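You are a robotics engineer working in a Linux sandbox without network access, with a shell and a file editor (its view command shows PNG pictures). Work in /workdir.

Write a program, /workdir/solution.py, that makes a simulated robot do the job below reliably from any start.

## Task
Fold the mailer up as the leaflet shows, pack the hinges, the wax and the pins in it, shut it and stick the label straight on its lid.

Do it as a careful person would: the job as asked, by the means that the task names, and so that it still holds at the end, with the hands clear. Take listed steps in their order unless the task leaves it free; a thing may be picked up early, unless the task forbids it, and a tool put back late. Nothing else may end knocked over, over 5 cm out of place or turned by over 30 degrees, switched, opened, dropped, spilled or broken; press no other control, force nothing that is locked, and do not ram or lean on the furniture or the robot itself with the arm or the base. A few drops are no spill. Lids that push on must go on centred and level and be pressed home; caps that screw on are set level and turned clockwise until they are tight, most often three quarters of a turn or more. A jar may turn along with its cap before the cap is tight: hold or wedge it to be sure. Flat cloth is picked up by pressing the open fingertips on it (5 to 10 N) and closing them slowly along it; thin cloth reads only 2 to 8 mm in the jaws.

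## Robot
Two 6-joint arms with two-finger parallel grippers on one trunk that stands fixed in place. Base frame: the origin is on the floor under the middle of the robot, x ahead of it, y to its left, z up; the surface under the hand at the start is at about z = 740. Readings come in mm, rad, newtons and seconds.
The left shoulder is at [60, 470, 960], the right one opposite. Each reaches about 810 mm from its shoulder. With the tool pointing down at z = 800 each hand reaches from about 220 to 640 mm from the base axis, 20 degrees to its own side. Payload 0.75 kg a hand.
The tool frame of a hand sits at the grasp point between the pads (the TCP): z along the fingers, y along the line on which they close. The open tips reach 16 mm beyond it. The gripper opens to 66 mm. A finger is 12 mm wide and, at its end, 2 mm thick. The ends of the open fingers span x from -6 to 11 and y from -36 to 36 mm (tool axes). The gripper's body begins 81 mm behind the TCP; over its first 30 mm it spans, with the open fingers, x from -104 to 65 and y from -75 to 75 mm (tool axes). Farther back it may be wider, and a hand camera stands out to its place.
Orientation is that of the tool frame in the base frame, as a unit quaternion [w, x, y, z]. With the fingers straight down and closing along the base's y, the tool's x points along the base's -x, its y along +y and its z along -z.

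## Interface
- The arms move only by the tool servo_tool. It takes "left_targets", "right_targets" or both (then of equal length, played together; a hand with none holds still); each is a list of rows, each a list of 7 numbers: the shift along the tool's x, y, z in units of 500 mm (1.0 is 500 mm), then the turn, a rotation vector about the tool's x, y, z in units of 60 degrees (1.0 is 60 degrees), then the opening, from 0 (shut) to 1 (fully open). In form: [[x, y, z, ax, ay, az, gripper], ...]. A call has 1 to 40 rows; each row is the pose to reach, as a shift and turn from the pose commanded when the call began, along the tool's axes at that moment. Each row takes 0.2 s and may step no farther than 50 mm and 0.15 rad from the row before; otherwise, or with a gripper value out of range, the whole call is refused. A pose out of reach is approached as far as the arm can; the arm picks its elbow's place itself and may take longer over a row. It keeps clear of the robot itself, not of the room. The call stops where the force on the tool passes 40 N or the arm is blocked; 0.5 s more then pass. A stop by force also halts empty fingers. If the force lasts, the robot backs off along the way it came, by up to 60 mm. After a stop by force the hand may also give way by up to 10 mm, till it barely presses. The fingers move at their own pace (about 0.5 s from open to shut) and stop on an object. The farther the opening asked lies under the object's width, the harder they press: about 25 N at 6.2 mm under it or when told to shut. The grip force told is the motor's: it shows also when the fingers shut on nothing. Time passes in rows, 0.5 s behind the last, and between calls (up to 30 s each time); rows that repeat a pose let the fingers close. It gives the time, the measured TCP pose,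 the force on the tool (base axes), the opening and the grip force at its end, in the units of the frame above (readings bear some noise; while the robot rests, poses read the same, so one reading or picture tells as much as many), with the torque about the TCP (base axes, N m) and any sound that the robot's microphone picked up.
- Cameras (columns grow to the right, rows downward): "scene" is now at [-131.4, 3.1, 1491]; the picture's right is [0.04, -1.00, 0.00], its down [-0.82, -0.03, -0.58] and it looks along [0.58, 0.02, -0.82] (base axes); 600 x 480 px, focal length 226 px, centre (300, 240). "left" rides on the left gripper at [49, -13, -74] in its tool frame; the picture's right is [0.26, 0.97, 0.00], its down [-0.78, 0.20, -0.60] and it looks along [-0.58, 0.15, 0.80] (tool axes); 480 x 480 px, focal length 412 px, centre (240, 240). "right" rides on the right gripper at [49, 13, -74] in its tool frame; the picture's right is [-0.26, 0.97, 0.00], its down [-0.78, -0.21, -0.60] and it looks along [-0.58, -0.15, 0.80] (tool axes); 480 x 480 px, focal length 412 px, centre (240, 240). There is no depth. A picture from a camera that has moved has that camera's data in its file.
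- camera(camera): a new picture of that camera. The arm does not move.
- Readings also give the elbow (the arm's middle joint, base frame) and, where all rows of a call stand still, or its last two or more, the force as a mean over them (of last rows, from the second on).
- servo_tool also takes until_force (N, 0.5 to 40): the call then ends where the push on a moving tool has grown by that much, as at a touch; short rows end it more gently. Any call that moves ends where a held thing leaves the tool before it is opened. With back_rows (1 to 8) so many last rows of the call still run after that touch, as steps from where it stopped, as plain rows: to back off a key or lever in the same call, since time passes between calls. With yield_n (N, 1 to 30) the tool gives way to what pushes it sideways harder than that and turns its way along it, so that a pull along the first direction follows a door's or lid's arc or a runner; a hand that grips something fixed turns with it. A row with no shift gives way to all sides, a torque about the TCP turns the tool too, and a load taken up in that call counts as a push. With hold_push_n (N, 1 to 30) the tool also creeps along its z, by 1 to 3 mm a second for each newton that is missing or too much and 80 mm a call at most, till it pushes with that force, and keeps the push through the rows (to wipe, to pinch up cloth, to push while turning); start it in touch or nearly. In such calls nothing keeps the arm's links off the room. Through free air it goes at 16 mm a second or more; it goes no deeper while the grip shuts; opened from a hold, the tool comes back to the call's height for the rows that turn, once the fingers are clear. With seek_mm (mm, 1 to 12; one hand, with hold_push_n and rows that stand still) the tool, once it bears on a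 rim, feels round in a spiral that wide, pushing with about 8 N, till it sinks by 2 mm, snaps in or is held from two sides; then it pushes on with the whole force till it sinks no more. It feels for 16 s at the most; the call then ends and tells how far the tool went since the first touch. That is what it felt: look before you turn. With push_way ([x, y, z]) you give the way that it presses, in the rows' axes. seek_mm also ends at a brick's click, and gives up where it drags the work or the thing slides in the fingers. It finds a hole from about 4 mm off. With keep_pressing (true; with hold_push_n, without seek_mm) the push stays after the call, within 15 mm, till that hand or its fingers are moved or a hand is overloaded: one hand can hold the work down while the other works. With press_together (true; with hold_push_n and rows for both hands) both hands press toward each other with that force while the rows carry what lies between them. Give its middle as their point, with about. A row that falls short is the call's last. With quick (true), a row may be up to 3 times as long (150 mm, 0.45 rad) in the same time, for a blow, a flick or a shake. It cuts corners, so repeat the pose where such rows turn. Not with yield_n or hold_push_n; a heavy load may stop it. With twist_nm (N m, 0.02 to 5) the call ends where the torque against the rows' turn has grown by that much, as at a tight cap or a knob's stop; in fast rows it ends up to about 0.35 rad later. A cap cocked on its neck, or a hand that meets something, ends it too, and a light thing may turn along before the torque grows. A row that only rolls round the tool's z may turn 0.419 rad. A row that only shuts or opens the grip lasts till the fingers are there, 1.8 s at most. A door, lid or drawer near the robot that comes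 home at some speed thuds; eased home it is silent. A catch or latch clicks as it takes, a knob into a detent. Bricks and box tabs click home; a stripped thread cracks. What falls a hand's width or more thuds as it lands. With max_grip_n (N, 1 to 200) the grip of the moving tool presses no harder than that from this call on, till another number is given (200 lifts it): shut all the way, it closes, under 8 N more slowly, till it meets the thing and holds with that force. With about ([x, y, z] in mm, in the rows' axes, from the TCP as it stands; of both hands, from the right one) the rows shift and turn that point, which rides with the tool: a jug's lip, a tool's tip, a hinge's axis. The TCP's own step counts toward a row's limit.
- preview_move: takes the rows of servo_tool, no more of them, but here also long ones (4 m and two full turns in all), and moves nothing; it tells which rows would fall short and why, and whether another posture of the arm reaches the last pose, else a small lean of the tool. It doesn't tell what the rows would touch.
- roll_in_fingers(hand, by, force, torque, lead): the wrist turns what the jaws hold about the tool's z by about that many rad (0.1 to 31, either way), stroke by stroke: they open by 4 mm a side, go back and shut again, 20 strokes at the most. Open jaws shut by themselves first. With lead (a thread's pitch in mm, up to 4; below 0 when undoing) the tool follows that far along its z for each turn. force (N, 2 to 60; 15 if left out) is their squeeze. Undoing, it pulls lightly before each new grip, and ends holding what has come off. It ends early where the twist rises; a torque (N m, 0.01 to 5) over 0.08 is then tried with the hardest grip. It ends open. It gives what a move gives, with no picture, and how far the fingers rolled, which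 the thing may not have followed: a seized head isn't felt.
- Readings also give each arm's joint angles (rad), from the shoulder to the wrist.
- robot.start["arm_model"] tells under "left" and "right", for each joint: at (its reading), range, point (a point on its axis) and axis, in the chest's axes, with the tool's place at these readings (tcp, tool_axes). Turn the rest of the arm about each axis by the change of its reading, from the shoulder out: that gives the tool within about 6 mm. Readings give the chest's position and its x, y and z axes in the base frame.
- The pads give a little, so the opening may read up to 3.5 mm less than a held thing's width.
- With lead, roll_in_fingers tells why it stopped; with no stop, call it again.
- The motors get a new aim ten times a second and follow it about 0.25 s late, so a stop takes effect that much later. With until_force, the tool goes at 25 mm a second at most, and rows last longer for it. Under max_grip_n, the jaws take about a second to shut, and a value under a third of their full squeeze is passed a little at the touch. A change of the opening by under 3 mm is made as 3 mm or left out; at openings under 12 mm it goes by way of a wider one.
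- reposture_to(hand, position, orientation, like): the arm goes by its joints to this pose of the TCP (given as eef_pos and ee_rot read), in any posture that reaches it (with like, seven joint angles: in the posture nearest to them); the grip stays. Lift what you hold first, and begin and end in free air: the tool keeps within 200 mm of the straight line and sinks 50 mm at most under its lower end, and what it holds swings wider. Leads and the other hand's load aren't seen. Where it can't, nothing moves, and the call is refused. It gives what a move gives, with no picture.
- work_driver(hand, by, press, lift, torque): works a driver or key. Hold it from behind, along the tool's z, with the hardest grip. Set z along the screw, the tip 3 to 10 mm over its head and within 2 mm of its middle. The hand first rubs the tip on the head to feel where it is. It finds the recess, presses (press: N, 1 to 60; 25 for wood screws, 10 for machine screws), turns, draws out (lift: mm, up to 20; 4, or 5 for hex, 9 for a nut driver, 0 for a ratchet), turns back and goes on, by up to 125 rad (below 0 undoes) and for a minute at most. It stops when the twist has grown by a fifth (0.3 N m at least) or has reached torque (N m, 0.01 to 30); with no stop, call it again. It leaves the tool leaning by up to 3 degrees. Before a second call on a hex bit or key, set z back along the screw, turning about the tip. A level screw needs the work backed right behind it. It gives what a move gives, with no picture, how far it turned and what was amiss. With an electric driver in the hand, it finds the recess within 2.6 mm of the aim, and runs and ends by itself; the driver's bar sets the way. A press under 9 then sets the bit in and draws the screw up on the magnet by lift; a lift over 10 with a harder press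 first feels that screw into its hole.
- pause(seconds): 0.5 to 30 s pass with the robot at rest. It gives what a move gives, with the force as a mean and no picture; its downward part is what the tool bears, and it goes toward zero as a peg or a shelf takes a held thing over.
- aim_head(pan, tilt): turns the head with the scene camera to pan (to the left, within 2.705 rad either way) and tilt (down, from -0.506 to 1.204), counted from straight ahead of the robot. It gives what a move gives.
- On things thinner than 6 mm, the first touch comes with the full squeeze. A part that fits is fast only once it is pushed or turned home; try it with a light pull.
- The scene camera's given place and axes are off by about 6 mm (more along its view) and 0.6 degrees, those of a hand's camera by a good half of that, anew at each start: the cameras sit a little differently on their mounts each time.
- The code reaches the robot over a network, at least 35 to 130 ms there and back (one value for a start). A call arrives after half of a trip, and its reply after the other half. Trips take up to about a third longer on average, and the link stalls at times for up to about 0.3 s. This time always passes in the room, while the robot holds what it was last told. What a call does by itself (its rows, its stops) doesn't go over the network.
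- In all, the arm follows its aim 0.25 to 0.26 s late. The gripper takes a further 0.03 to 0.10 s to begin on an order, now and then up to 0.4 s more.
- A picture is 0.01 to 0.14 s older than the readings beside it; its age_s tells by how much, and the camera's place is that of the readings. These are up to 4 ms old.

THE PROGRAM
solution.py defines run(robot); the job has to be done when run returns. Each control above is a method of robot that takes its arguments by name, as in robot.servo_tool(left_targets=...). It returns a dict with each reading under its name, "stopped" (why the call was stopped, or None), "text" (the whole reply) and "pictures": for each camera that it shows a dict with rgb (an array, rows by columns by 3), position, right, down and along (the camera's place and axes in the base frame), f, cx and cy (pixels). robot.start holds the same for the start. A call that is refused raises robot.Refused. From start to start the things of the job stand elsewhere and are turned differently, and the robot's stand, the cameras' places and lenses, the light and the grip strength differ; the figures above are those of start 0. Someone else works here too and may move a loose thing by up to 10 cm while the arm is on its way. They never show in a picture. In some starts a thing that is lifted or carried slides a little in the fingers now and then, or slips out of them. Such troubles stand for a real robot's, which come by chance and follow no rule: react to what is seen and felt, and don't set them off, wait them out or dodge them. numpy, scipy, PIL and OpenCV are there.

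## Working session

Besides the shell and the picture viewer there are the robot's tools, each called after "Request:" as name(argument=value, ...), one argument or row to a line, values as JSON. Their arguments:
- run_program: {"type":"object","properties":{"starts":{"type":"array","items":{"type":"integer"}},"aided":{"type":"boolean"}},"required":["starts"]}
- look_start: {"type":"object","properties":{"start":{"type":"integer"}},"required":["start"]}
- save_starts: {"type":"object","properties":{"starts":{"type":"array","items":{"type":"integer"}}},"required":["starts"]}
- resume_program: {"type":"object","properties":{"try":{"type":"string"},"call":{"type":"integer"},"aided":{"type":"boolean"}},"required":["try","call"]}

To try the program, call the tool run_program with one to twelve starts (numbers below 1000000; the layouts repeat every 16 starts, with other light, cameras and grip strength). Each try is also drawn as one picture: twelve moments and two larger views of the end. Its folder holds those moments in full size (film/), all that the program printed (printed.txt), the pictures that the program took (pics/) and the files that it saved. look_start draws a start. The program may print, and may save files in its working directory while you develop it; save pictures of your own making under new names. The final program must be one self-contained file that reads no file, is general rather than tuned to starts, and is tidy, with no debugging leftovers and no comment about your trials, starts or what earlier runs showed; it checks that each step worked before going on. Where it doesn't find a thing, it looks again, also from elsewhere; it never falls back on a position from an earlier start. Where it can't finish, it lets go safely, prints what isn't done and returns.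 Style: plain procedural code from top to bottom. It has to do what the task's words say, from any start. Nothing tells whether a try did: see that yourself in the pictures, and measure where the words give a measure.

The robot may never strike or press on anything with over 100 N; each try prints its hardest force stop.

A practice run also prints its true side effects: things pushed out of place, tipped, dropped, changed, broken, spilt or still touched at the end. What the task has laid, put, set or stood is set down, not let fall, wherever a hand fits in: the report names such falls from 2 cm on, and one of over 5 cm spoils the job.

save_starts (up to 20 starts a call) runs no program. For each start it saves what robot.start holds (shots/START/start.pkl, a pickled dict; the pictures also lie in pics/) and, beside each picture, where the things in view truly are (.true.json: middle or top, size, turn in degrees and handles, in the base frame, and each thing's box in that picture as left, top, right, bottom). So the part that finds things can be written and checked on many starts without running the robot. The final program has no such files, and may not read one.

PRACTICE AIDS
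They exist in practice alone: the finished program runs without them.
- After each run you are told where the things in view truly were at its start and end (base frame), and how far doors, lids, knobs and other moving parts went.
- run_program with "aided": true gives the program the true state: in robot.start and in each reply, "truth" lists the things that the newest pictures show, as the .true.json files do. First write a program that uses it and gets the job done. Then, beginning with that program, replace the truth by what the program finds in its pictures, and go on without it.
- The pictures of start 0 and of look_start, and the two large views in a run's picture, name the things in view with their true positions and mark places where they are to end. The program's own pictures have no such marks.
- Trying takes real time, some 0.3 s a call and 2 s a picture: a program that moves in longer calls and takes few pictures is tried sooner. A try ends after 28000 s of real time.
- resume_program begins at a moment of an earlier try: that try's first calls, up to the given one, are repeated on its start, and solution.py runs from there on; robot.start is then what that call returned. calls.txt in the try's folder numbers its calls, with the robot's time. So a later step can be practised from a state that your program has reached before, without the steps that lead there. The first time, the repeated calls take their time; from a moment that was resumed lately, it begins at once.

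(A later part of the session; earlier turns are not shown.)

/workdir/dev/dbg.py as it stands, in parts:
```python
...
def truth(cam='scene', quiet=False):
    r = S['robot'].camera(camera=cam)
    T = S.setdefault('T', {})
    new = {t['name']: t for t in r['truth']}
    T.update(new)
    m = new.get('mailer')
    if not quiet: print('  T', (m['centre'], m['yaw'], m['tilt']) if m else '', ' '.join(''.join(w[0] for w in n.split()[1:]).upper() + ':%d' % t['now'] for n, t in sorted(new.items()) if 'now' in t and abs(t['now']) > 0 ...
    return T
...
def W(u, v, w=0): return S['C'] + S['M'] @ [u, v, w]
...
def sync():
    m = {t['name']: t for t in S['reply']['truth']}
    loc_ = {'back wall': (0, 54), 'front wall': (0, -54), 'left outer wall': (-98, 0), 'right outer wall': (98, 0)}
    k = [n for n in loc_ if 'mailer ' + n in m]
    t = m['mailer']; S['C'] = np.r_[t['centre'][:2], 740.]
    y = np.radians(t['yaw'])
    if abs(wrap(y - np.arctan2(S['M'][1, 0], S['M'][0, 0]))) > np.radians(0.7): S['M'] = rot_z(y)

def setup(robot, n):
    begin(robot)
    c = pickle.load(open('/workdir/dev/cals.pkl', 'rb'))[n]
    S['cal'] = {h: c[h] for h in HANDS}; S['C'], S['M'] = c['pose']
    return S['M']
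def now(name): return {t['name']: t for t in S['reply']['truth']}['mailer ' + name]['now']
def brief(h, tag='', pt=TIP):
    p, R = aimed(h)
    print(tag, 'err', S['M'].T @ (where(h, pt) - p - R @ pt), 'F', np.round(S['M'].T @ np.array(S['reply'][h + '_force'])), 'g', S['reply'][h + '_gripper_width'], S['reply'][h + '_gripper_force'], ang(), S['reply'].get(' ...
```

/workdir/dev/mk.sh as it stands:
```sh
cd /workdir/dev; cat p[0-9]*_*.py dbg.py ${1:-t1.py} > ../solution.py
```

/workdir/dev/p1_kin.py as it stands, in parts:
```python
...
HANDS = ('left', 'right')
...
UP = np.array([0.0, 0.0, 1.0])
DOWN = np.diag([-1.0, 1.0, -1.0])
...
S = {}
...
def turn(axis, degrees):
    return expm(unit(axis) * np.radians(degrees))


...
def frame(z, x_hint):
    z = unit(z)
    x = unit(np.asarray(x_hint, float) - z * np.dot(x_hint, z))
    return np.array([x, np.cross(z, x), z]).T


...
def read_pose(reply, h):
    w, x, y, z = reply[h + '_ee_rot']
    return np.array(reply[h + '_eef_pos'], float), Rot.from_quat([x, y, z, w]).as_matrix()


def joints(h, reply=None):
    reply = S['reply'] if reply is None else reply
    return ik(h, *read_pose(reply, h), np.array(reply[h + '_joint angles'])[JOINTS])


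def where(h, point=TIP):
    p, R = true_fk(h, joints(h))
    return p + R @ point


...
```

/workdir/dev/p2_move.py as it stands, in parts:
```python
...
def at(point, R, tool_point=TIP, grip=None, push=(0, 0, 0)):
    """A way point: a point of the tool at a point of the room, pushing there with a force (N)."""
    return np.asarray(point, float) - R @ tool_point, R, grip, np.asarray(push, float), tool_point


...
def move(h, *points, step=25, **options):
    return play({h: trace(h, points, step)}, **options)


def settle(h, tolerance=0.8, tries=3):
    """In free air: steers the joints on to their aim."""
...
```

Request:
run_program(
  starts=[7],
  aided=true,
)

```text
start 7: the program ran to its end; ended at 79 s after 41 calls; force stops 2, the hardest at 49 N; side effects: none; picture: runs/017_start7/film.png
truly, at the start (base frame, mm): mailer middle [365.0, 29.0, 741.0], turned -107.0 degrees; hinges middle [320.0, 397.0, 753.0], turned -41.0 degrees; mailer inside top [369.0, 28.0, 743.0], turned -107.0 degrees; wax middle [482.0, 465.0, 750.0], turned -83.0 degrees; pins middle [619.0, 186.0, 752.0], turned 80.0 degrees; label middle [417.0, -301.0, 815.0], turned -75.0 degrees; mailer left inner wall middle [420.0, 207.0, 741.0], turned to 0.0 degrees (shut 90.0, open 0.0); mailer left wall top middle [411.0, 179.0, 741.0], turned to 0.0 degrees (shut 90.0, open 0.0); mailer left front ear middle [324.0, 166.0, 741.0], turned to -0.0 degrees (shut 90.0, open 0.0); mailer left outer wall middle [402.0, 149.0, 741.0], turned to -0.0 degrees (shut 90.0, open 0.0); mailer right front ear middle [253.0, -61.0, 741.0], turned to -0.0 degrees (shut 90.0, open 0.0); mailer right outer wall middle [327.0, -92.0, 741.0], turned to -0.0 degrees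 (shut 90.0, open 0.0); mailer front wall middle [287.0, 53.0, 741.0], turned to 0.0 degrees (shut 90.0, open 0.0); mailer right wall top middle [318.0, -121.0, 741.0], turned to 0.0 degrees (shut 90.0, open 0.0); mailer left back ear middle [477.0, 118.0, 741.0], turned to 0.0 degrees (shut 90.0, open 0.0); mailer right inner wall middle [309.0, -150.0, 741.0], turned to 0.0 degrees (shut 90.0, open 0.0)
truly, at the end (base frame, mm): mailer middle [450.0, -3.0, 742.0], turned -111.0 degrees; hinges middle [320.0, 397.0, 753.0], turned -41.0 degrees; wax middle [482.0, 465.0, 750.0], turned -83.0 degrees; pins middle [619.0, 186.0, 752.0], turned 80.0 degrees; label middle [417.0, -301.0, 815.0], turned -75.0 degrees; mailer front wall middle [375.0, 25.0, 750.0], turned to 19.7 degrees (shut 90.0, open 0.0); mailer left front ear middle [419.0, 136.0, 750.0], turned to 0.0 degrees (shut 90.0, open 0.0); mailer right front ear middle [334.0, -86.0, 750.0], turned to -0.0 degrees (shut 90.0, open 0.0); mailer left outer wall middle [495.0, 115.0, 742.0], turned to 0.0 degrees (shut 90.0, open 0.0); mailer left wall top middle [506.0, 143.0, 742.0], turned to 0.0 degrees (shut 90.0, open 0.0); mailer left inner wall middle [517.0, 172.0, 742.0], turned to 0.0 degrees (shut 90.0, open 0.0); mailer right outer wall middle [405.0, -121.0, 742.0], turned to 0.0 degrees (shut 90.0, open 0.0); mailer back wall middle [526.0, -32.0, 742.0], turned to -0.5 degrees (shut 90.0, open 0.0); mailer right wall top middle [394.0, -150.0, 742.0], turned to -0.0 degrees (shut 90.0, open 0.0); mailer left back ear middle [567.0, 79.0, 742.0], turned to 0.1 degrees (shut 90.0, open 0.0); mailer right inner wall middle [383.0, -178.0, 742.0], turned to -0.0 degrees (shut 90.0, open 0.0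)
truly, parts that move: mailer left inner wall turns from 90 (shut) to 0 (open) degrees: 0 at the start, 0 to 0 on the way, 0 at the end; mailer left wall top turns from 90 (shut) to 0 (open) degrees: 0 at the start, 0 to 0 on the way, 0 at the end; mailer left front ear turns from 90 (shut) to 0 (open) degrees: -0 at the start, -0 to -0 on the way, 0 at the end; mailer left outer wall turns from 90 (shut) to 0 (open) degrees: -0 at the start, -0 to 0.2 on the way, 0 at the end; mailer right front ear turns from 90 (shut) to 0 (open) degrees: -0 at the start, -0 to -0 on the way, -0 at the end; mailer right outer wall turns from 90 (shut) to 0 (open) degrees: -0 at the start, -0 to 0.2 on the way, 0 at the end; mailer front wall turns from 90 (shut) to 0 (open) degrees: 0 at the start, 0 to 60.6 on the way, 19.7 at the end; mailer right wall top turns from 90 (shut) to 0 (open) degrees: 0 at the start, 0 to 0 on the way, -0 at the end
 err [-0.8  1.   0.2] F [ 0. -3. 24.] g 63.2 0.0 ([364.0, 30.0, 741.0], -107.0, 0) FW:17 
down err [-1.  -0.4  0.4] F [ 6.  7. 12.] g 66.0 0.2 ([364.0, 30.0, 741.0], -107.0, 0) FW:17 
pinch err [-1.2 -1.2  0.2] F [-3. -5. 27.] g 58.2 8.6 ([363.0, 31.0, 741.0], -107.0, 0) FW:18 
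tilt err [-1.3 -0.6 -0. ] F [-3. -7. 24.] g 57.2 5.1 ([363.0, 31.0, 741.0], -107.0, 0) FW:31 
tilt err [-1.2 -0.1  0. ] F [ -7. -18.  31.] g 54.6 1.7 ([363.0, 31.0, 741.0], -107.0, 0) FW:53 
STOP stopped in row 1 (left hand): the force on the tool passed its limit at 45 N (the readings are from after the stop); the commanded pose is now the measured one []
open err [ 0. -0. -0.] F [-4. -7.  2.] g 60.4 0.1 ([366.0, 29.0, 742.0], -107.0, 0) FW:23 
down err [-2.1  1.   0.2] F [ 6.  8. 14.] g 66.0 0.1 ([365.0, 31.0, 741.0], -107.0, 0) FW:23 
pinch err [-2.7 -1.1  0.2] F [-4. -2. 24.] g 57.6 6.3 ([363.0, 32.0, 741.0], -107.0, 0) FW:24 
tilt err [-2.5  0.9  0.1] F [-6. -8. 26.] g 56.0 6.0 ([363.0, 32.0, 741.0], -107.0, 0) FW:37 
tilt err [-2.4  1.5 -0.7] F [ -9. -17.  34.] g 52.4 0.1 ([363.0, 32.0, 741.0], -107.0, 0) FW:60 
STOP stopped in row 1 (left hand): the force on the tool passed its limit at 49 N (the readings are from after the stop); the commanded pose is now the measured one []
open err [ 0. -0.  0.] F [2. 2. 6.] g 65.0 0.1 ([366.0, 30.0, 741.0], -107.0, 0) FW:27 
astride err [-1.  -0.7  0. ] F [ 4.  4. -3.] g 65.8 0.3 ([377.0, 28.0, 742.0], -108.0, 0) FW:26 
shut err [-0.7  0.9  3. ] F [4. 3. 0.] g 6.4 32.6 ([404.0, 18.0, 741.0], -108.0, 0) FW:29 
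90 err [2.6 0.1 2.5] F [-3. -5.  3.] g 6.0 32.6 ([409.0, 16.0, 742.0], -107.0, 0) FW:28 
rel err [ 0.1 -0.5 -1.1] F [ 4.  3. -2.] g 40.0 0.2 ([409.0, 16.0, 742.0], -107.0, 0) FW:27 
STOP stopped in row 2 (left hand): the held thing left the tool; the commanded pose is now the measured one []
shut err [-0. -0.  0.] F [-1. -1. -0.] g 0.0 25.4 ([424.0, 9.0, 742.0], -109.0, 0) FW:21 
110 err [-1.2  1.5  0.5] F [-3. -7.  2.] g 0.0 24.9 ([424.0, 9.0, 742.0], -109.0, 0) FW:21 
rel err [ 1.2 -0.  -0.9] F [ 5.  5. -3.] g 40.0 0.1 ([442.0, 0.0, 742.0], -110.0, 0) BW:0 FW:19 
shut err [0.4 0.2 0.2] F [ 4.  5. -4.] g 0.0 25.9 ([442.0, 0.0, 742.0], -110.0, 0) BW:0 FW:19 
122 err [-0.4  0.8 -1.1] F [-6. -8.  2.] g 0.0 26.0 ([442.0, 0.0, 742.0], -110.0, 0) BW:0 FW:19 
rel err [ 0.6 -1.  -2.3] F [ 4.  7. -4.] g 40.0 0.1 ([450.0, -3.0, 742.0], -111.0, 1) FW:19 
 err [ 0.1 -0.7  0.6] F [ 2.  2. -2.] g 40.0 0.1 ([450.0, -3.0, 742.0], -111.0, 1) FW:19
```

```bash
cd /workdir; head -12 $(ls -d runs/* | tail -1)/printed.txt
```

```text
  T ([365.0, 29.0, 741.0], -107.0, 0) 
down err [0.4 1.4 0.3] F [-1. -0. 22.] g 65.6 0.1 ([365.0, 29.0, 741.0], -107.0, 0)  
pinch err [0.7 0.6 0.4] F [ 0.  1. 19.] g 63.2 7.6 ([364.0, 29.0, 741.0], -107.0, 0)  
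tilt err [0.5 1.7 0.2] F [-1. -5. 21.] g 62.6 5.7 ([364.0, 29.0, 741.0], -107.0, 0) FW:13 
tilt err [0.6 1.7 0. ] F [ -4. -14.  29.] g 60.6 4.6 ([364.0, 29.0, 741.0], -107.0, 0) FW:34 
open err [0.6 2.3 0. ] F [ 3. -2. 22.] g 63.2 0.0 ([364.0, 29.0, 741.0], -107.0, 0) FW:11 
down err [-0.3 -0.2  0.2] F [ 6.  8. 12.] g 66.0 1.6 ([364.0, 30.0, 742.0], -107.0, 0) FW:11 
pinch err [-0.9 -2.1  0.1] F [-4. -5. 24.] g 61.6 8.1 ([363.0, 31.0, 741.0], -107.0, 0) FW:11 
tilt err [-1.  -0.8  0.1] F [-1. -5. 22.] g 60.8 5.8 ([363.0, 31.0, 741.0], -107.0, 0) FW:24 
tilt err [-1.  -0.6  0.1] F [ -8. -18.  32.] g 58.4 3.3 ([363.0, 31.0, 741.0], -107.0, 0) FW:46 
open err [-0.8  1.   0.2] F [ 0. -3. 24.] g 63.2 0.0 ([364.0, 30.0, 741.0], -107.0, 0) FW:17 
down err [-1.  -0.4  0.4] F [ 6.  7. 12.] g 66.0 0.2 ([364.0, 30.0, 741.0], -107.0, 0) FW:17 
```

```bash
cd /workdir; cat > dev/t1.py <<'E'

def run(robot):
    M = setup(robot, 7)
    move('right', at([300, -300, 1000], DOWN))
    move('left', at([300, 300, 1000], DOWN))
    h = 'left'
    def ori(a):
        return M @ turn([1, 0, 0], -a) @ M.T @ frame(-UP, M @ [-1, 0, 0])
    s = np.sign((M.T @ ori(0))[1, 1])
    inner = lambda w: np.array([2, s * w / 2, 16.])
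    u = -35
    move(h, at(W(u, -46, 100), ori(-2.5), inner(66), 1)); truth('scene')
    move(h, at(W(u, -46, 40), ori(-3), inner(66), 1), at(W(u, -46, 8), ori(-3), inner(66), 1), max_grip_n=8); settle(h)
    P = np.array((0, 0, -20.))
    spot = W(u, -46, 1.5)
    move(h, at(spot, ori(-3), inner(66), 1), step=4)
    move(h, at(spot, ori(-3), inner(66), 1, push=P))
    move(h, at(spot, ori(-3), inner(63), 53 / 66, push=P))
    for i in range(3):
        if S['reply'][h + '_gripper_force'] < 6: move(h, at(spot, ori(-3), inner(63), push=P))
    w = S['reply'][h + '_gripper_width'] + 1.5
    move(h, *[at(spot, ori(a), inner(w), (w - 6.5) / 66, push=P) for a in (-2, -1, 0, 1, 3, 6, 10)])
    move(h, at(spot, ori(20), inner(w - 1), push=P * .8), at(spot, ori(33), inner(w - 2), push=P * .6)); brief(h, 'tilt', inner(w - 2))
    S['reply'] = robot.pause(seconds=10); print('held', now('front wall'))
    move(h, at(spot, ori(33), inner(66), 1, push=P * .5)); print('open', now('front wall'))
    move(h, at(spot + [0, 0, 60], ori(20), inner(66)), at(W(u - 30, -120, 80), ori(-40), inner(-66))); sync(); print('free', now('front wall'))
    R = frame(M @ [-0.55, -0.2, -0.8], [-1, 0, 0])
    move('right', at(W(70, 35, 100), R, grip=0), at(W(70, 35, 10), R), max_grip_n=200); settle('right'); move('right', at(W(70, 35, 2), R), at(W(70, 35, 2), R, push=(0, 0, -16)), step=5); sync()
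    u = -55; ft = inner(-66)
    def arc(a, r): return at(W(u, -54 - r * np.cos(np.radians(a)), 1.5 + r * np.sin(np.radians(a))), ori(-40), ft)
    move(h, arc(15, 70), arc(2, 66)); settle(h); move(h, arc(3, 44), step=6); brief(h, 'under', ft)
    for top, t in ((60, 0), (60, 10), (90, 0), (90, 0), (90, 20), (120, 0), (150, 0), (172, 0), (172, 10)):
        move(h, *[arc(a, 44) for a in list(range(10, top, 15)) + [top]]); a1 = now('front wall')
        if t: S['reply'] = robot.pause(seconds=t)
        e = M.T @ (where(h, ft) - arc(top, 44)[0] - ori(-40) @ ft)
        move(h, *[arc(a, 44) for a in range(top, 9, -15)]); print(top, t, 'at', a1, e, 'left at', now('front wall'), end=' ')
        S['reply'] = robot.pause(seconds=3); print(now('front wall'))
    S['reply'] = robot.pause(seconds=30); brief(h)
E
sh dev/mk.sh
```

```text
(no output)
```

Request:
run_program(
  starts=[7],
  aided=true,
)

```text
start 7: the program ran to its end; ended at 188 s after 53 calls; force stops 0; side effects: parcel is still touched; parcel front is still touched; picture: runs/018_start7/film.png
truly, at the start (base frame, mm): mailer middle [365.0, 29.0, 741.0], turned -107.0 degrees; hinges middle [320.0, 397.0, 753.0], turned -41.0 degrees; mailer inside top [369.0, 28.0, 743.0], turned -107.0 degrees; wax middle [482.0, 465.0, 750.0], turned -83.0 degrees; pins middle [619.0, 186.0, 752.0], turned 80.0 degrees; label middle [417.0, -301.0, 815.0], turned -75.0 degrees; mailer left inner wall middle [420.0, 207.0, 741.0], turned to 0.0 degrees (shut 90.0, open 0.0); mailer left wall top middle [411.0, 179.0, 741.0], turned to 0.0 degrees (shut 90.0, open 0.0); mailer left front ear middle [324.0, 166.0, 741.0], turned to -0.0 degrees (shut 90.0, open 0.0); mailer left outer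 wall middle [402.0, 149.0, 741.0], turned to -0.0 degrees (shut 90.0, open 0.0); mailer right front ear middle [253.0, -61.0, 741.0], turned to -0.0 degrees (shut 90.0, open 0.0); mailer right outer wall middle [327.0, -92.0, 741.0], turned to -0.0 degrees (shut 90.0, open 0.0); mailer front wall middle [287.0, 53.0, 741.0], turned to 0.0 degrees (shut 90.0, open 0.0); mailer right wall top middle [318.0, -121.0, 741.0], turned to 0.0 degrees (shut 90.0, open 0.0); mailer left back ear middle [477.0, 118.0, 741.0], turned to 0.0 degrees (shut 90.0, open 0.0); mailer right inner wall middle [309.0, -150.0, 741.0], turned to 0.0 degrees (shut 90.0, open 0.0)
truly, at the end (base frame, mm): mailer middle [366.0, 31.0, 741.0], turned -107.0 degrees; hinges middle [320.0, 397.0, 753.0], turned -41.0 degrees; mailer inside top [370.0, 29.0, 743.0], turned -107.0 degrees; wax middle [482.0, 465.0, 750.0], turned -83.0 degrees; pins middle [619.0, 186.0, 752.0], turned 80.0 degrees; label middle [417.0, -301.0, 815.0], turned -75.0 degrees; mailer right back ear middle [407.0, -107.0, 742.0], turned to 0.0 degrees (shut 90.0, open 0.0); mailer front wall middle [289.0, 55.0, 746.0], turned to 9.0 degrees (shut 90.0, open 0.0); mailer right outer wall middle [329.0, -90.0, 742.0], turned to 0.0 degrees (shut 90.0, open 0.0); mailer back wall middle [444.0, 6.0, 741.0], turned to 0.0 degrees (shut 90.0, open 0.0); mailer right wall top middle [319.0, -119.0, 742.0], turned to -0.0 degrees (shut 90.0, open 0.0); mailer right inner wall middle [310.0, -148.0, 742.0], turned to -0.0 degrees (shut 90.0, open 0.0); mailer left outer wall middle [404.0, 151.0, 742.0], turned to 0.0 degrees (shut 90.0, open 0.0); mailer right front ear middle [255.0, -59.0, 746.0], turned to 0.0 degrees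 (shut 90.0, open 0.0); mailer left wall top middle [413.0, 180.0, 742.0], turned to -0.0 degrees (shut 90.0, open 0.0); mailer lid middle [520.0, -18.0, 741.0], turned to -0.0 degrees (shut 90.0, open 0.0)
truly, parts that move: mailer left inner wall turns from 90 (shut) to 0 (open) degrees: 0 at the start, 0 to 0 on the way, -0 at the end; mailer left wall top turns from 90 (shut) to 0 (open) degrees: 0 at the start, 0 to 0 on the way, -0 at the end; mailer left front ear turns from 90 (shut) to 0 (open) degrees: -0 at the start, -0 to -0 on the way, 0 at the end; mailer left outer wall turns from 90 (shut) to 0 (open) degrees: -0 at the start, -0 to -0 on the way, 0 at the end; mailer right front ear turns from 90 (shut) to 0 (open) degrees: -0 at the start, -0 to -0 on the way, 0 at the end; mailer right outer wall turns from 90 (shut) to 0 (open) degrees: -0 at the start, -0 to 0.1 on the way, 0 at the end; mailer front wall turns from 90 (shut) to 0 (open) degrees: 0 at the start, 0 to 39.3 on the way, 9 at the end; mailer right wall top turns from 90 (shut) to 0 (open) degrees: 0 at the start, 0 to 0 on the way, -0 at the end
  T ([365.0, 29.0, 741.0], -107.0, 0) 
tilt err [ 0.4  1.9 -0. ] F [ -3. -10.  21.] g 60.0 6.6 ([364.0, 29.0, 741.0], -107.0, 0) FW:39 
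held 39.3
open 19.0
free 19.0
STOP None ["left hand out of reach, approached as far as the arm can: row 3 (row 3: the arm would meet the robot's body; short by 17.0 mm and 0.0 rad)"]
STOP None ["left hand out of reach, approached as far as the arm can: row 1 (row 1: the arm would meet the robot's body; short by 4.0 mm and 0.0 rad)"]
under err [-0.  0. -0.] F [-4. -0.  6.] g 66.0 0.0 ([366.0, 30.0, 741.0], -108.0, 0) FW:19 
STOP None ["left hand out of reach, approached as far as the arm can: row 1 (row 1: the arm would meet the robot's body; short by 18.0 mm and 0.0 rad)"]
60 0 at 19.0 [ -4.  -37.5  -3.4] left at 8.6 8.1
60 10 at 14.6 [ 7.7 -1.1 -1.2] left at 8.1 7.4
90 0 at 14.3 [ 5.3 -3.  -5.7] left at 7.3 6.9
90 0 at 13.9 [ 6.3 -2.6 -6.2] left at 9.1 8.4
90 20 at 13.9 [ 8.1 -1.3 -6.1] left at 8.5 7.6
120 0 at 13.8 [ 5.4 -3.3 -4.5] left at 8.2 6.2
150 0 at 13.3 [ 6.8 -3.7 -5.8] left at 9.3 8.4
172 0 at 13.3 [ 7.  -2.  -4.1] left at 12.3 11.5
172 10 at 13.3 [ 7.2 -2.9 -4.4] left at 12.4 11.7
 err [ 2.3 -4.3 -8.2] F [-0. -1.  2.] g 65.8 0.1 ([366.0, 31.0, 741.0], -107.0, 0) FW:9
```

```bash
cd /workdir; python3 - <<'E'
s=open('dev/t1.py').read()
s=s.replace("""    move(h, at(spot + [0, 0, 60], ori(20), inner(66)), at(W(u - 30, -120, 80), ori(-40), inner(-66))); sync(); print('free', now('front wall'))
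""","""    spot = spot + [70, -15, 0]
    move(h, at(spot, ori(10), inner(66), push=P * .4), step=10); brief(h, 'drag', inner(66))
    move(h, at(spot + [0, 0, 70], ori(10), inner(66))); sync(); move(h, at(W(u - 30, -120, 80), ori(-40), inner(-66))); sync(); print('free', now('front wall'))
""")
s=s.replace("R = frame(M @ [-0.55, -0.2, -0.8], [-1, 0, 0])","M = S['M']; R = frame(M @ [-0.6, -0.1, -0.8], [-1, 0, 0])")
open('dev/t1.py','w').write(s)
E
sh dev/mk.sh
```

```text
(no output)
```

Request:
run_program(
  starts=[7],
  aided=true,
)

```text
start 7: the program ran to its end; ended at 195 s after 58 calls; force stops 0; side effects: parcel is still touched; picture: runs/019_start7/film.png
truly, at the start (base frame, mm): mailer middle [365.0, 29.0, 741.0], turned -107.0 degrees; hinges middle [320.0, 397.0, 753.0], turned -41.0 degrees; mailer inside top [369.0, 28.0, 743.0], turned -107.0 degrees; wax middle [482.0, 465.0, 750.0], turned -83.0 degrees; pins middle [619.0, 186.0, 752.0], turned 80.0 degrees; label middle [417.0, -301.0, 815.0], turned -75.0 degrees; mailer left inner wall middle [420.0, 207.0, 741.0], turned to 0.0 degrees (shut 90.0, open 0.0); mailer left wall top middle [411.0, 179.0, 741.0], turned to 0.0 degrees (shut 90.0, open 0.0); mailer left front ear middle [324.0, 166.0, 741.0], turned to -0.0 degrees (shut 90.0, open 0.0); mailer left outer wall middle [402.0, 149.0, 741.0], turned to -0.0 degrees (shut 90.0, open 0.0); mailer right front ear middle [253.0, -61.0, 741.0], turned to -0.0 degrees (shut 90.0, open 0.0); mailer right outer wall middle [327.0, -92.0, 741.0], turned to -0.0 degrees (shut 90.0, open 0.0); mailer front wall middle [287.0, 53.0, 741.0], turned to 0.0 degrees (shut 90.0, open 0.0); mailer right wall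 top middle [318.0, -121.0, 741.0], turned to 0.0 degrees (shut 90.0, open 0.0); mailer left back ear middle [477.0, 118.0, 741.0], turned to 0.0 degrees (shut 90.0, open 0.0); mailer right inner wall middle [309.0, -150.0, 741.0], turned to 0.0 degrees (shut 90.0, open 0.0)
truly, at the end (base frame, mm): mailer middle [436.0, 11.0, 741.0], turned -119.0 degrees; hinges middle [320.0, 397.0, 753.0], turned -41.0 degrees; mailer inside top [439.0, 9.0, 743.0], turned -119.0 degrees; wax middle [482.0, 465.0, 750.0], turned -83.0 degrees; pins middle [619.0, 186.0, 752.0], turned 80.0 degrees; label middle [417.0, -301.0, 815.0], turned -75.0 degrees; mailer front wall middle [368.0, 49.0, 754.0], turned to 27.1 degrees (shut 90.0, open 0.0); mailer right back ear middle [447.0, -132.0, 742.0], turned to 0.1 degrees (shut 90.0, open 0.0); mailer right outer wall middle [374.0, -99.0, 742.0], turned to 0.2 degrees (shut 90.0, open 0.0); mailer back wall middle [507.0, -29.0, 741.0], turned to 0.0 degrees (shut 90.0, open 0.0); mailer right wall top middle [359.0, -126.0, 742.0], turned to -0.0 degrees (shut 90.0, open 0.0); mailer left front ear middle [427.0, 152.0, 753.0], turned to 0.0 degrees (shut 90.0, open 0.0); mailer right inner wall middle [344.0, -152.0, 742.0], turned to -0.0 degrees (shut 90.0, open 0.0); mailer right front ear middle [310.0, -54.0, 753.0], turned to -0.0 degrees (shut 90.0, open 0.0); mailer right lid wing middle [525.0, -162.0, 742.0], turned to 0.0 degrees (shut 90.0, open 0.0); mailer lid middle [576.0, -68.0, 741.0], turned to -0.0 degrees (shut 90.0, open 0.0)
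truly, parts that move: mailer left inner wall turns from 90 (shut) to 0 (open) degrees: 0 at the start, 0 to 0 on the way, -0 at the end; mailer left wall top turns from 90 (shut) to 0 (open) degrees: 0 at the start, 0 to 0 on the way, -0 at the end; mailer left front ear turns from 90 (shut) to 0 (open) degrees: -0 at the start, -0 to -0 on the way, 0 at the end; mailer left outer wall turns from 90 (shut) to 0 (open) degrees: -0 at the start, -0 to -0 on the way, 0 at the end; mailer right front ear turns from 90 (shut) to 0 (open) degrees: -0 at the start, -0 to -0 on the way, -0 at the end; mailer right outer wall turns from 90 (shut) to 0 (open) degrees: -0 at the start, -0 to 0.3 on the way, 0.2 at the end; mailer front wall turns from 90 (shut) to 0 (open) degrees: 0 at the start, 0 to 55.6 on the way, 27.1 at the end; mailer right wall top turns from 90 (shut) to 0 (open) degrees: 0 at the start, 0 to 0 on the way, -0 at the end
  T ([365.0, 29.0, 741.0], -107.0, 0) 
tilt err [0.5 1.8 0. ] F [ -3. -10.  20.] g 60.0 6.5 ([364.0, 29.0, 741.0], -107.0, 0) FW:38 
held 38.9
open 18.7
drag err [ 5.1 -3.4  0.9] F [ 3.  2. 10.] g 65.2 0.0 ([417.0, 12.0, 741.0], -109.0, 0) FW:14 
free 15.2
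under err [-0.9  1.   0.5] F [-3. -3.  2.] g 66.0 0.0 ([417.0, 14.0, 741.0], -109.0, 0) FW:15 
60 0 at 44.7 [-5.6 -2.9 -9.7] left at 21.8 21.8
60 10 at 45.4 [-5.1  1.4 -2.1] left at 25.4 25.4
90 0 at 55.6 [-5.2 -1.7 -5.3] left at 27.2 27.2
90 0 at 27.2 [-0.   1.  -1.2] left at 27.2 27.2
90 20 at 27.2 [ 0.7  2.6 -0.3] left at 27.2 27.2
120 0 at 27.2 [-2.2  1.6  0.2] left at 27.2 27.2
150 0 at 27.2 [-1.1  0.3 -0.8] left at 27.2 27.2
172 0 at 27.2 [-1.1  0.5  0.5] left at 27.2 27.2
172 10 at 27.2 [-0.2  1.5  1. ] left at 27.2 27.2
 err [-3.7 -1.7 -4.8] F [0. 0. 1.] g 66.0 0.1 ([436.0, 11.0, 741.0], -119.0, 0) FW:27
```

```bash
cd /workdir; cat > dev/t1.py <<'E'

def run(robot):
    M = setup(robot, 7)
    move('right', at([300, -300, 1000], DOWN))
    move('left', at([300, 300, 1000], DOWN))
    h = 'left'
    def ori(a):
        return M @ turn([1, 0, 0], -a) @ M.T @ frame(-UP, M @ [-1, 0, 0])
    s = np.sign((M.T @ ori(0))[1, 1])
    inner = lambda w: np.array([2, s * w / 2, 16.])
    u = -35
    def wait(t): S['reply'] = robot.pause(seconds=t)
    move(h, at(W(u, -46, 100), ori(-2.5), inner(66), 1)); truth('scene')
    move(h, at(W(u, -46, 40), ori(-3), inner(66), 1), at(W(u, -46, 8), ori(-3), inner(66), 1), max_grip_n=8); settle(h)
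    P = np.array((0, 0, -20.))
    spot = W(u, -46, 1.5)
    move(h, at(spot, ori(-3), inner(66), 1), step=4)
    for k in range(4):
        move(h, at(spot, ori(-3), inner(66), 1, push=P))
        wd = 55 * np.cos(np.radians(now('front wall') + 3)) + 8
        move(h, at(spot, ori(-3), inner(wd), max(0, wd - 10) / 66, push=P))
        for i in range(3):
            if S['reply'][h + '_gripper_force'] < 6: move(h, at(spot, ori(-3), inner(wd), push=P))
        w = S['reply'][h + '_gripper_width'] + 1.5
        move(h, *[at(spot, ori(a), inner(w), (w - 7 - 3 * k) / 66, push=P) for a in (-2, -1, 0, 1, 3, 6, 10)])
        move(h, at(spot, ori(20), inner(w - 1), push=P * .8), at(spot, ori(32), inner(w - 2), push=P * .6)); brief(h, 'tilt', inner(w - 2))
        wait(8); print('held', now('front wall'))
        move(h, at(spot, ori(22), inner(w - 1), push=P * .6), at(spot, ori(12), inner(w), push=P * .6), at(spot, ori(12), inner(66), 1, push=P * .6)); print('open', now('front wall'))
        if now('front wall') > 50: break
    def arc(a, r): return W(u, -54 - r * np.cos(np.radians(a)), 1.5 + r * np.sin(np.radians(a)))
    mid = np.array([2, 0, 16.])
    move(h, at(W(u, -47, 15), ori(0), inner(66), 1)); sync(); a = max(75, now('front wall')); move(h, at(arc(a, 20), ori(a - 90), mid, 1)); brief(h, 'astride', mid)
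    for top, t in ((90, 0), (90, 8), (110, 0), (110, 8), (122, 8), (122, 25)):
        a = max(75, now('front wall'))
        move(h, at(arc(a, 20), ori(a - 90), mid), at(arc(a, 20), ori(a - 90), mid, 0), max_grip_n=30)
        move(h, *[at(arc(a, 20), ori(a - 90), mid) for a in (90, top)]); brief(h, top, mid)
        if t: wait(t)
        a = now('front wall')
        move(h, at(arc(top - 20, 20), ori(top - 110), mid), at(arc(top - 20, 20), ori(top - 110), mid, 1)); print(t, a, 'left', now('front wall')); sync()
    wait(30); brief(h)
E
sh dev/mk.sh
```

```text
(no output)
```

Request:
run_program(
  starts=[7],
  aided=true,
)

```text
start 7: the program ran to its end; ended at 204 s after 62 calls; force stops 0; side effects: none; picture: runs/020_start7/film.png
truly, at the start (base frame, mm): mailer middle [365.0, 29.0, 741.0], turned -107.0 degrees; hinges middle [320.0, 397.0, 753.0], turned -41.0 degrees; mailer inside top [369.0, 28.0, 743.0], turned -107.0 degrees; wax middle [482.0, 465.0, 750.0], turned -83.0 degrees; pins middle [619.0, 186.0, 752.0], turned 80.0 degrees; label middle [417.0, -301.0, 815.0], turned -75.0 degrees; mailer left inner wall middle [420.0, 207.0, 741.0], turned to 0.0 degrees (shut 90.0, open 0.0); mailer left wall top middle [411.0, 179.0, 741.0], turned to 0.0 degrees (shut 90.0, open 0.0); mailer left front ear middle [324.0, 166.0, 741.0], turned to -0.0 degrees (shut 90.0, open 0.0); mailer left outer wall middle [402.0, 149.0, 741.0], turned to -0.0 degrees (shut 90.0, open 0.0); mailer right front ear middle [253.0, -61.0, 741.0], turned to -0.0 degrees (shut 90.0, open 0.0); mailer right outer wall middle [327.0, -92.0, 741.0], turned to -0.0 degrees (shut 90.0, open 0.0); mailer front wall middle [287.0, 53.0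, 741.0], turned to 0.0 degrees (shut 90.0, open 0.0); mailer right wall top middle [318.0, -121.0, 741.0], turned to 0.0 degrees (shut 90.0, open 0.0); mailer left back ear middle [477.0, 118.0, 741.0], turned to 0.0 degrees (shut 90.0, open 0.0); mailer right inner wall middle [309.0, -150.0, 741.0], turned to 0.0 degrees (shut 90.0, open 0.0)
truly, at the end (base frame, mm): mailer middle [392.0, 18.0, 742.0], turned -107.0 degrees; hinges middle [320.0, 397.0, 753.0], turned -41.0 degrees; mailer inside top [396.0, 17.0, 743.0], turned -107.0 degrees; wax middle [482.0, 465.0, 750.0], turned -83.0 degrees; pins middle [619.0, 186.0, 752.0], turned 80.0 degrees; label middle [417.0, -301.0, 815.0], turned -75.0 degrees; mailer front wall middle [332.0, 37.0, 767.0], turned to 70.6 degrees (shut 90.0, open 0.0); mailer left front ear middle [368.0, 150.0, 766.0], turned to 0.0 degrees (shut 90.0, open 0.0); mailer left outer wall middle [430.0, 138.0, 742.0], turned to 0.2 degrees (shut 90.0, open 0.0); mailer left wall top middle [439.0, 168.0, 742.0], turned to -0.0 degrees (shut 90.0, open 0.0); mailer back wall middle [470.0, -7.0, 741.0], turned to 0.0 degrees (shut 90.0, open 0.0); mailer right front ear middle [297.0, -77.0, 766.0], turned to 0.0 degrees (shut 90.0, open 0.0); mailer left back ear middle [504.0, 107.0, 742.0], turned to 0.1 degrees (shut 90.0, open 0.0); mailer left inner wall middle [448.0, 196.0, 742.0], turned to -0.0 degrees (shut 90.0, open 0.0); mailer right outer wall middle [355.0, -102.0, 742.0], turned to 0.2 degrees (shut 90.0, open 0.0); mailer right wall top middle [345.0, -132.0, 742.0], turned to -0.0 degrees (shut 90.0, open 0.0)
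truly, parts that move: mailer left inner wall turns from 90 (shut) to 0 (open) degrees: 0 at the start, 0 to 0 on the way, -0 at the end; mailer left wall top turns from 90 (shut) to 0 (open) degrees: 0 at the start, 0 to 0 on the way, -0 at the end; mailer left front ear turns from 90 (shut) to 0 (open) degrees: -0 at the start, -0 to -0 on the way, 0 at the end; mailer left outer wall turns from 90 (shut) to 0 (open) degrees: -0 at the start, -0 to 0.2 on the way, 0.2 at the end; mailer right front ear turns from 90 (shut) to 0 (open) degrees: -0 at the start, -0 to -0 on the way, 0 at the end; mailer right outer wall turns from 90 (shut) to 0 (open) degrees: -0 at the start, -0 to 0.2 on the way, 0.2 at the end; mailer front wall turns from 90 (shut) to 0 (open) degrees: 0 at the start, 0 to 120 on the way, 70.6 at the end; mailer right wall top turns from 90 (shut) to 0 (open) degrees: 0 at the start, 0 to 0 on the way, -0 at the end
  T ([365.0, 29.0, 741.0], -107.0, 0) 
tilt err [ 0.6  1.6 -0.1] F [ -3. -10.  20.] g 60.0 7.7 ([364.0, 29.0, 741.0], -107.0, 0) FW:37 
held 37.5
open 18.1
tilt err [ 0.5  0.4 -0.1] F [ -4. -12.  22.] g 51.2 6.7 ([368.0, 28.0, 741.0], -107.0, 0) FW:52 
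held 53.1
open 28.7
tilt err [-0.2 -0.6  0.1] F [ -6. -14.  24.] g 42.2 7.8 ([370.0, 29.0, 741.0], -107.0, 0) FW:65 
held 65.9
open 36.6
STOP stopped in row 3 (left hand): the held thing left the tool; the commanded pose is now the measured one []
tilt err [-0. -0.  0.] F [2. 4. 5.] g 26.4 0.0 ([370.0, 32.0, 741.0], -108.0, 0) FW:79 
held 78.7
open 44.6
astride err [-1.2 -0.5 -1. ] F [ 3.  4. -3.] g 66.0 0.1 ([371.0, 31.0, 742.0], -108.0, 0) FW:44 
90 err [2.  4.1 7.1] F [-4. -5.  8.] g 1.8 33.3 ([375.0, 26.0, 741.0], -108.0, 0) FW:87 
0 87.5 left 46.8
90 err [ 1.3  9.3 10.6] F [-3. -1.  8.] g 2.0 32.9 ([386.0, 22.0, 741.0], -108.0, 0) FW:85 
8 85.8 left 48.6
110 err [0.5 7.8 9.2] F [-3. -3. 10.] g 2.0 32.7 ([390.0, 22.0, 741.0], -108.0, 0) FW:106 
0 106.1 left 53.8
110 err [1.  3.3 6.4] F [-2. -4.  6.] g 1.8 33.4 ([392.0, 20.0, 742.0], -108.0, 0) FW:107 
8 107.9 left 62.9
122 err [ 0.5 -1.   1.3] F [ -4. -10.   2.] g 1.8 33.7 ([391.0, 19.0, 742.0], -108.0, 0) FW:120 
8 120.0 left 70.6
122 err [ 0.1 -0.8  1. ] F [ -5. -10.   2.] g 1.8 33.0 ([393.0, 17.0, 742.0], -108.0, 1) BW:0 FW:118 
25 118.9 left 70.6
 err [-0.5 -2.7  2.9] F [ 1.  2. -1.] g 66.0 0.0 ([392.0, 18.0, 742.0], -107.0, 0) FW:70
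```

```bash
cd /workdir; tail -2 runs/020_start7/calls.txt; cat >> dev/dbg.py <<'E'
def wait(t): S['reply'] = S['robot'].pause(seconds=t)
def resync():
    for h in HANDS:
        r = S['reply']
        S['reply'] = S['robot'].reposture_to(hand=h, position=r[h + '_eef_pos'], orientation=r[h + '_ee_rot'], like=r[h + '_joint angles'])
        S['sent'][h] = read_pose(r, h); S['aim'][h] = joints(h); S['grip'][h] = min(1, r[h + '_gripper_width'] / 66)
E
cat > dev/t1.py <<'E'

def run(robot):
    robot.start['pictures'] = pickle.load(open('/workdir/shots/7/start.pkl', 'rb'))['pictures']
    M = setup(robot, 7); resync(); truth(); sync()
    h = 'left'
    def ori(a):
        return M @ turn([1, 0, 0], -a) @ M.T @ frame(-UP, M @ [-1, 0, 0])
    s = np.sign((M.T @ ori(0))[1, 1])
    inner = lambda w: np.array([2, s * w / 2, 16.])
    u = -35
    move(h, at(W(u, -30, 90), ori(0), inner(66), 1), at(W(u, -15, 70), ori(20), inner(66)), at(W(u, -15, 10), ori(20), inner(66)), max_grip_n=200); settle(h); sync()
    spot = W(u, -12, 1.5); P = np.array((0, 0, -16.))
    move(h, at(spot, ori(20), inner(66)), at(spot, ori(20), inner(66), push=P), step=5); brief(h, 'down', inner(66))
    for w in (66, 50, 40, 30, 22, 14):
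        move(h, at(spot, ori(30), inner(w), w / 66, push=P)); brief(h, w, inner(w))
    wait(6)
    move(h, at(spot, ori(30), inner(66), 1, push=P)); brief(h, 'open', inner(66))
    move(h, at(W(u, -15, 90), ori(15), inner(66))); brief(h, 'free', inner(66))
    # left inner wall
    def ori(a):
        return M @ turn([0, 1, 0], a) @ M.T @ frame(-UP, M @ [0, -1, 0])
    s = np.sign((M.T @ ori(0))[0, 1]); sync(); truth()
    spot = W(-148, 0, 1.5); P = np.array((0, 0, -20.))
    move(h, at(spot + [0, 0, 90], ori(-3), inner(66), 1), at(spot + [0, 0, 7], ori(-3), inner(66), 1), max_grip_n=8); settle(h)
    move(h, at(spot, ori(-3), inner(66), 1), at(spot, ori(-3), inner(66), 1, push=P), step=4); brief(h, 'down', inner(66))
    move(h, at(spot, ori(-3), inner(63), 53 / 66, push=P))
    for i in range(3):
        if S['reply'][h + '_gripper_force'] < 6: move(h, at(spot, ori(-3), inner(63), push=P))
    w = S['reply'][h + '_gripper_width'] + 1.5
    move(h, *[at(spot, ori(a), inner(w), (w - 7) / 66, push=P) for a in (-2, -1, 0, 1, 3, 6, 10)]); brief(h, 'tilt', inner(w))
    move(h, at(spot, ori(20), inner(w - 1), push=P * .8), at(spot, ori(33), inner(w - 2), push=P * .6)); brief(h, 'tilt', inner(w - 2))
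    wait(6); print(now('left inner wall'), now('left wall top'))
    move(h, at(spot, ori(33), inner(66), 1, push=P * .5)); move(h, at(spot + [0, 0, 80], ori(20), inner(66))); brief(h, 'free', inner(66))
E
sh dev/mk.sh
```

```text
61 173.8 s servo_tool
62 204.4 s pause
```

Request:
resume_program(
  try="020_start7",
  call=62,
  aided=true,
)

```text
start 7: the program ran to its end; ended at 255 s after 32 calls; force stops 1, the hardest at 54 N; side effects: none; picture: runs/021_start7/film.png
truly, at the start (base frame, mm): mailer middle [365.0, 29.0, 741.0], turned -107.0 degrees; hinges middle [320.0, 397.0, 753.0], turned -41.0 degrees; mailer inside top [369.0, 28.0, 743.0], turned -107.0 degrees; wax middle [482.0, 465.0, 750.0], turned -83.0 degrees; pins middle [619.0, 186.0, 752.0], turned 80.0 degrees; label middle [417.0, -301.0, 815.0], turned -75.0 degrees; mailer left inner wall middle [420.0, 207.0, 741.0], turned to 0.0 degrees (shut 90.0, open 0.0); mailer left wall top middle [411.0, 179.0, 741.0], turned to 0.0 degrees (shut 90.0, open 0.0); mailer left front ear middle [324.0, 166.0, 741.0], turned to -0.0 degrees (shut 90.0, open 0.0); mailer left outer wall middle [402.0, 149.0, 741.0], turned to -0.0 degrees (shut 90.0, open 0.0); mailer right front ear middle [253.0, -61.0, 741.0], turned to -0.0 degrees (shut 90.0, open 0.0); mailer right outer wall middle [327.0, -92.0, 741.0], turned to -0.0 degrees (shut 90.0, open 0.0); mailer front wall middle [287.0, 53.0, 741.0], turned to 0.0 degrees (shut 90.0, open 0.0); mailer right wall top middle [318.0, -121.0, 741.0], turned to 0.0 degrees (shut 90.0, open 0.0); mailer left back ear middle [477.0, 118.0, 741.0], turned to 0.0 degrees (shut 90.0, open 0.0); mailer right inner wall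 middle [309.0, -150.0, 741.0], turned to 0.0 degrees (shut 90.0, open 0.0)
truly, at the end (base frame, mm): mailer middle [416.0, 0.0, 742.0], turned -108.0 degrees; hinges middle [320.0, 397.0, 753.0], turned -41.0 degrees; mailer inside top [420.0, -2.0, 743.0], turned -108.0 degrees; wax middle [482.0, 465.0, 750.0], turned -83.0 degrees; pins middle [619.0, 186.0, 752.0], turned 80.0 degrees; label middle [417.0, -301.0, 815.0], turned -75.0 degrees; mailer left inner wall middle [473.0, 178.0, 742.0], turned to 0.6 degrees (shut 90.0, open 0.0); mailer left wall top middle [463.0, 149.0, 742.0], turned to -0.0 degrees (shut 90.0, open 0.0); mailer left outer wall middle [454.0, 120.0, 742.0], turned to -0.0 degrees (shut 90.0, open 0.0); mailer left front ear middle [392.0, 132.0, 766.0], turned to 0.0 degrees (shut 90.0, open 0.0); mailer left back ear middle [528.0, 88.0, 742.0], turned to 0.1 degrees (shut 90.0, open 0.0); mailer left lid wing middle [603.0, 52.0, 742.0], turned to 0.1 degrees (shut 90.0, open 0.0); mailer front wall middle [356.0, 19.0, 767.0], turned to 69.7 degrees (shut 90.0, open 0.0); mailer back wall middle [494.0, -25.0, 742.0], turned to -0.0 degrees (shut 90.0, open 0.0); mailer lid middle [570.0, -49.0, 742.0], turned to 0.0 degrees (shut 90.0, open 0.0); label feeder middle [464.0, -288.0, 777.0], turned -75.0 degrees
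truly, parts that move: mailer left inner wall turns from 90 (shut) to 0 (open) degrees: 0 at the start, 0 to 0.6 on the way, 0.6 at the end; mailer left wall top turns from 90 (shut) to 0 (open) degrees: 0 at the start, -0.3 to 0 on the way, -0 at the end; mailer left front ear turns from 90 (shut) to 0 (open) degrees: -0 at the start, -0 to -0 on the way, 0 at the end; mailer left outer wall turns from 90 (shut) to 0 (open) degrees: -0 at the start, -0 to 0.2 on the way, -0 at the end; mailer right front ear turns from 90 (shut) to 0 (open) degrees: -0 at the start, -0 to -0 on the way, 0 at the end; mailer right outer wall turns from 90 (shut) to 0 (open) degrees: -0 at the start, -0 to 0.5 on the way, 0.4 at the end; mailer front wall turns from 90 (shut) to 0 (open) degrees: 0 at the start, 0 to 120 on the way, 69.7 at the end; mailer right wall top turns from 90 (shut) to 0 (open) degrees: 0 at the start, 0 to 0 on the way, 0 at the end
 -12.  29.] g 63.6 0.0 ([399.0, 12.0, 741.0], -107.0, 0) FW:73 
STOP None ['left hand out of reach, approached as far as the arm can: row 2 (row 2: joint 2 at its end (1 is at the shoulder); short by 4.0 mm and 0.052 rad)']
66 err [ 0. -0.  0.] F [ -6. -15.  29.] g 63.4 0.1 ([399.0, 12.0, 741.0], -107.0, 0) FW:77 
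STOP None ['left hand out of reach, approached as far as the arm can: row 1 (row 1: joint 2 at its end (1 is at the shoulder); short by 8.0 mm and 0.017 rad)']
50 err [ 0. -0. -0.] F [ 4.  3. 27.] g 49.0 0.1 ([398.0, 13.0, 741.0], -107.0, 0) FW:91 
STOP None ['left hand out of reach, approached as far as the arm can: row 1 (row 1: joint 2 at its end (1 is at the shoulder); short by 7.0 mm and 0.017 rad)']
40 err [ 0. -0. -0.] F [ 5.  4. 24.] g 39.2 0.1 ([398.0, 13.0, 741.0], -107.0, 0) FW:99 
STOP None ['left hand out of reach, approached as far as the arm can: row 1 (row 1: joint 2 at its end (1 is at the shoulder); short by 10.0 mm and 0.017 rad)']
30 err [-0.  0.  0.] F [ 9. 13. 25.] g 29.8 0.0 ([398.0, 14.0, 741.0], -107.0, 0) FW:106 
STOP None ['left hand out of reach, approached as far as the arm can: row 1 (row 1: joint 2 at its end (1 is at the shoulder); short by 11.0 mm and 0.017 rad)']
22 err [-0.  0.  0.] F [ 1. -5. 22.] g 22.4 3.0 ([398.0, 14.0, 741.0], -107.0, 0) FW:113 
STOP None ['left hand out of reach, approached as far as the arm can: row 1 (row 1: joint 2 at its end (1 is at the shoulder); short by 9.0 mm and 0.017 rad)']
14 err [-0.  0. -0.] F [ 9. 11. 24.] g 14.8 4.6 ([399.0, 14.0, 741.0], -108.0, 0) FW:116 
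STOP stopped in row 2 (left hand): the force on the tool passed its limit at 54 N (the readings are from after the stop); the commanded pose is now the measured one ['left hand out of reach, approached as far as the arm can: row 1 (row 1: joint 2 at its end (1 is at the shoulder); short by 4.0 mm and 0.017 rad)']
open err [ 0. -0. -0.] F [-4. -5.  0.] g 56.2 0.1 ([408.0, 9.0, 742.0], -108.0, 0) FW:70 
free err [-3.  -0.3 -9.3] F [ 5. 10. -2.] g 66.0 0.1 ([417.0, 5.0, 742.0], -108.0, 0) FW:69 
  T ([417.0, 5.0, 742.0], -108.0, 0) FW:69
down err [2.4 3.4 2. ] F [ 2. -8. 31.] g 65.6 0.1 ([417.0, 5.0, 742.0], -108.0, 0) FW:69 
tilt err [-9.2  3.5 -0.2] F [ -6. -12.  30.] g 46.8 0.1 ([417.0, 5.0, 742.0], -108.0, 0) FW:69 
tilt err [-10.    3.9  -0.6] F [ -9. -13.  26.] g 45.2 0.1 ([417.0, 5.0, 742.0], -108.0, 0) FW:69 
0.5 -0.3
free err [-1.3  1.5 -8.4] F [ 4.  9. -2.] g 66.0 0.1 ([416.0, 0.0, 742.0], -108.0, 0) FW:69 LIW:0
```

```bash
cd /workdir; cat > dev/top.py <<'E'
import pickle, numpy as np, cv2, json
from PIL import Image
tiles=[]
for n in range(16):
    d=pickle.load(open(f'/workdir/shots/{n}/start.pkl','rb')); p=d['pictures']['scene']
    s=2.5
    X,Y=np.meshgrid(np.arange(950,50,-s),np.arange(700,-500,-s),indexing='ij')
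    P=np.stack([X,Y,np.full_like(X,740.)],-1)-p['position']
    z=P@np.array(p['along']); u=P@np.array(p['right'])/z*p['f']+p['cx']; v=P@np.array(p['down'])/z*p['f']+p['cy']
    im=cv2.remap(np.ascontiguousarray(p['rgb']),u.astype('f4'),v.astype('f4'),cv2.INTER_CUBIC)
    for x in range(200,950,200): cv2.line(im,(0,int((950-x)/s)),(479,int((950-x)/s)),(255,255,0),1)
    for y in range(-400,700,200): cv2.line(im,(int((700-y)/s),0),(int((700-y)/s),359),(255,0,0) if y==0 else (255,255,0),1)
    cv2.putText(im,str(n),(5,25),0,.8,(255,0,255),2)
    tiles.append(im)
Image.fromarray(np.vstack([np.hstack(tiles[i:i+4]) for i in range(0,16,4)])).save('/workdir/m.png')
E
python3 dev/top.py
```

```text
(no output)
```

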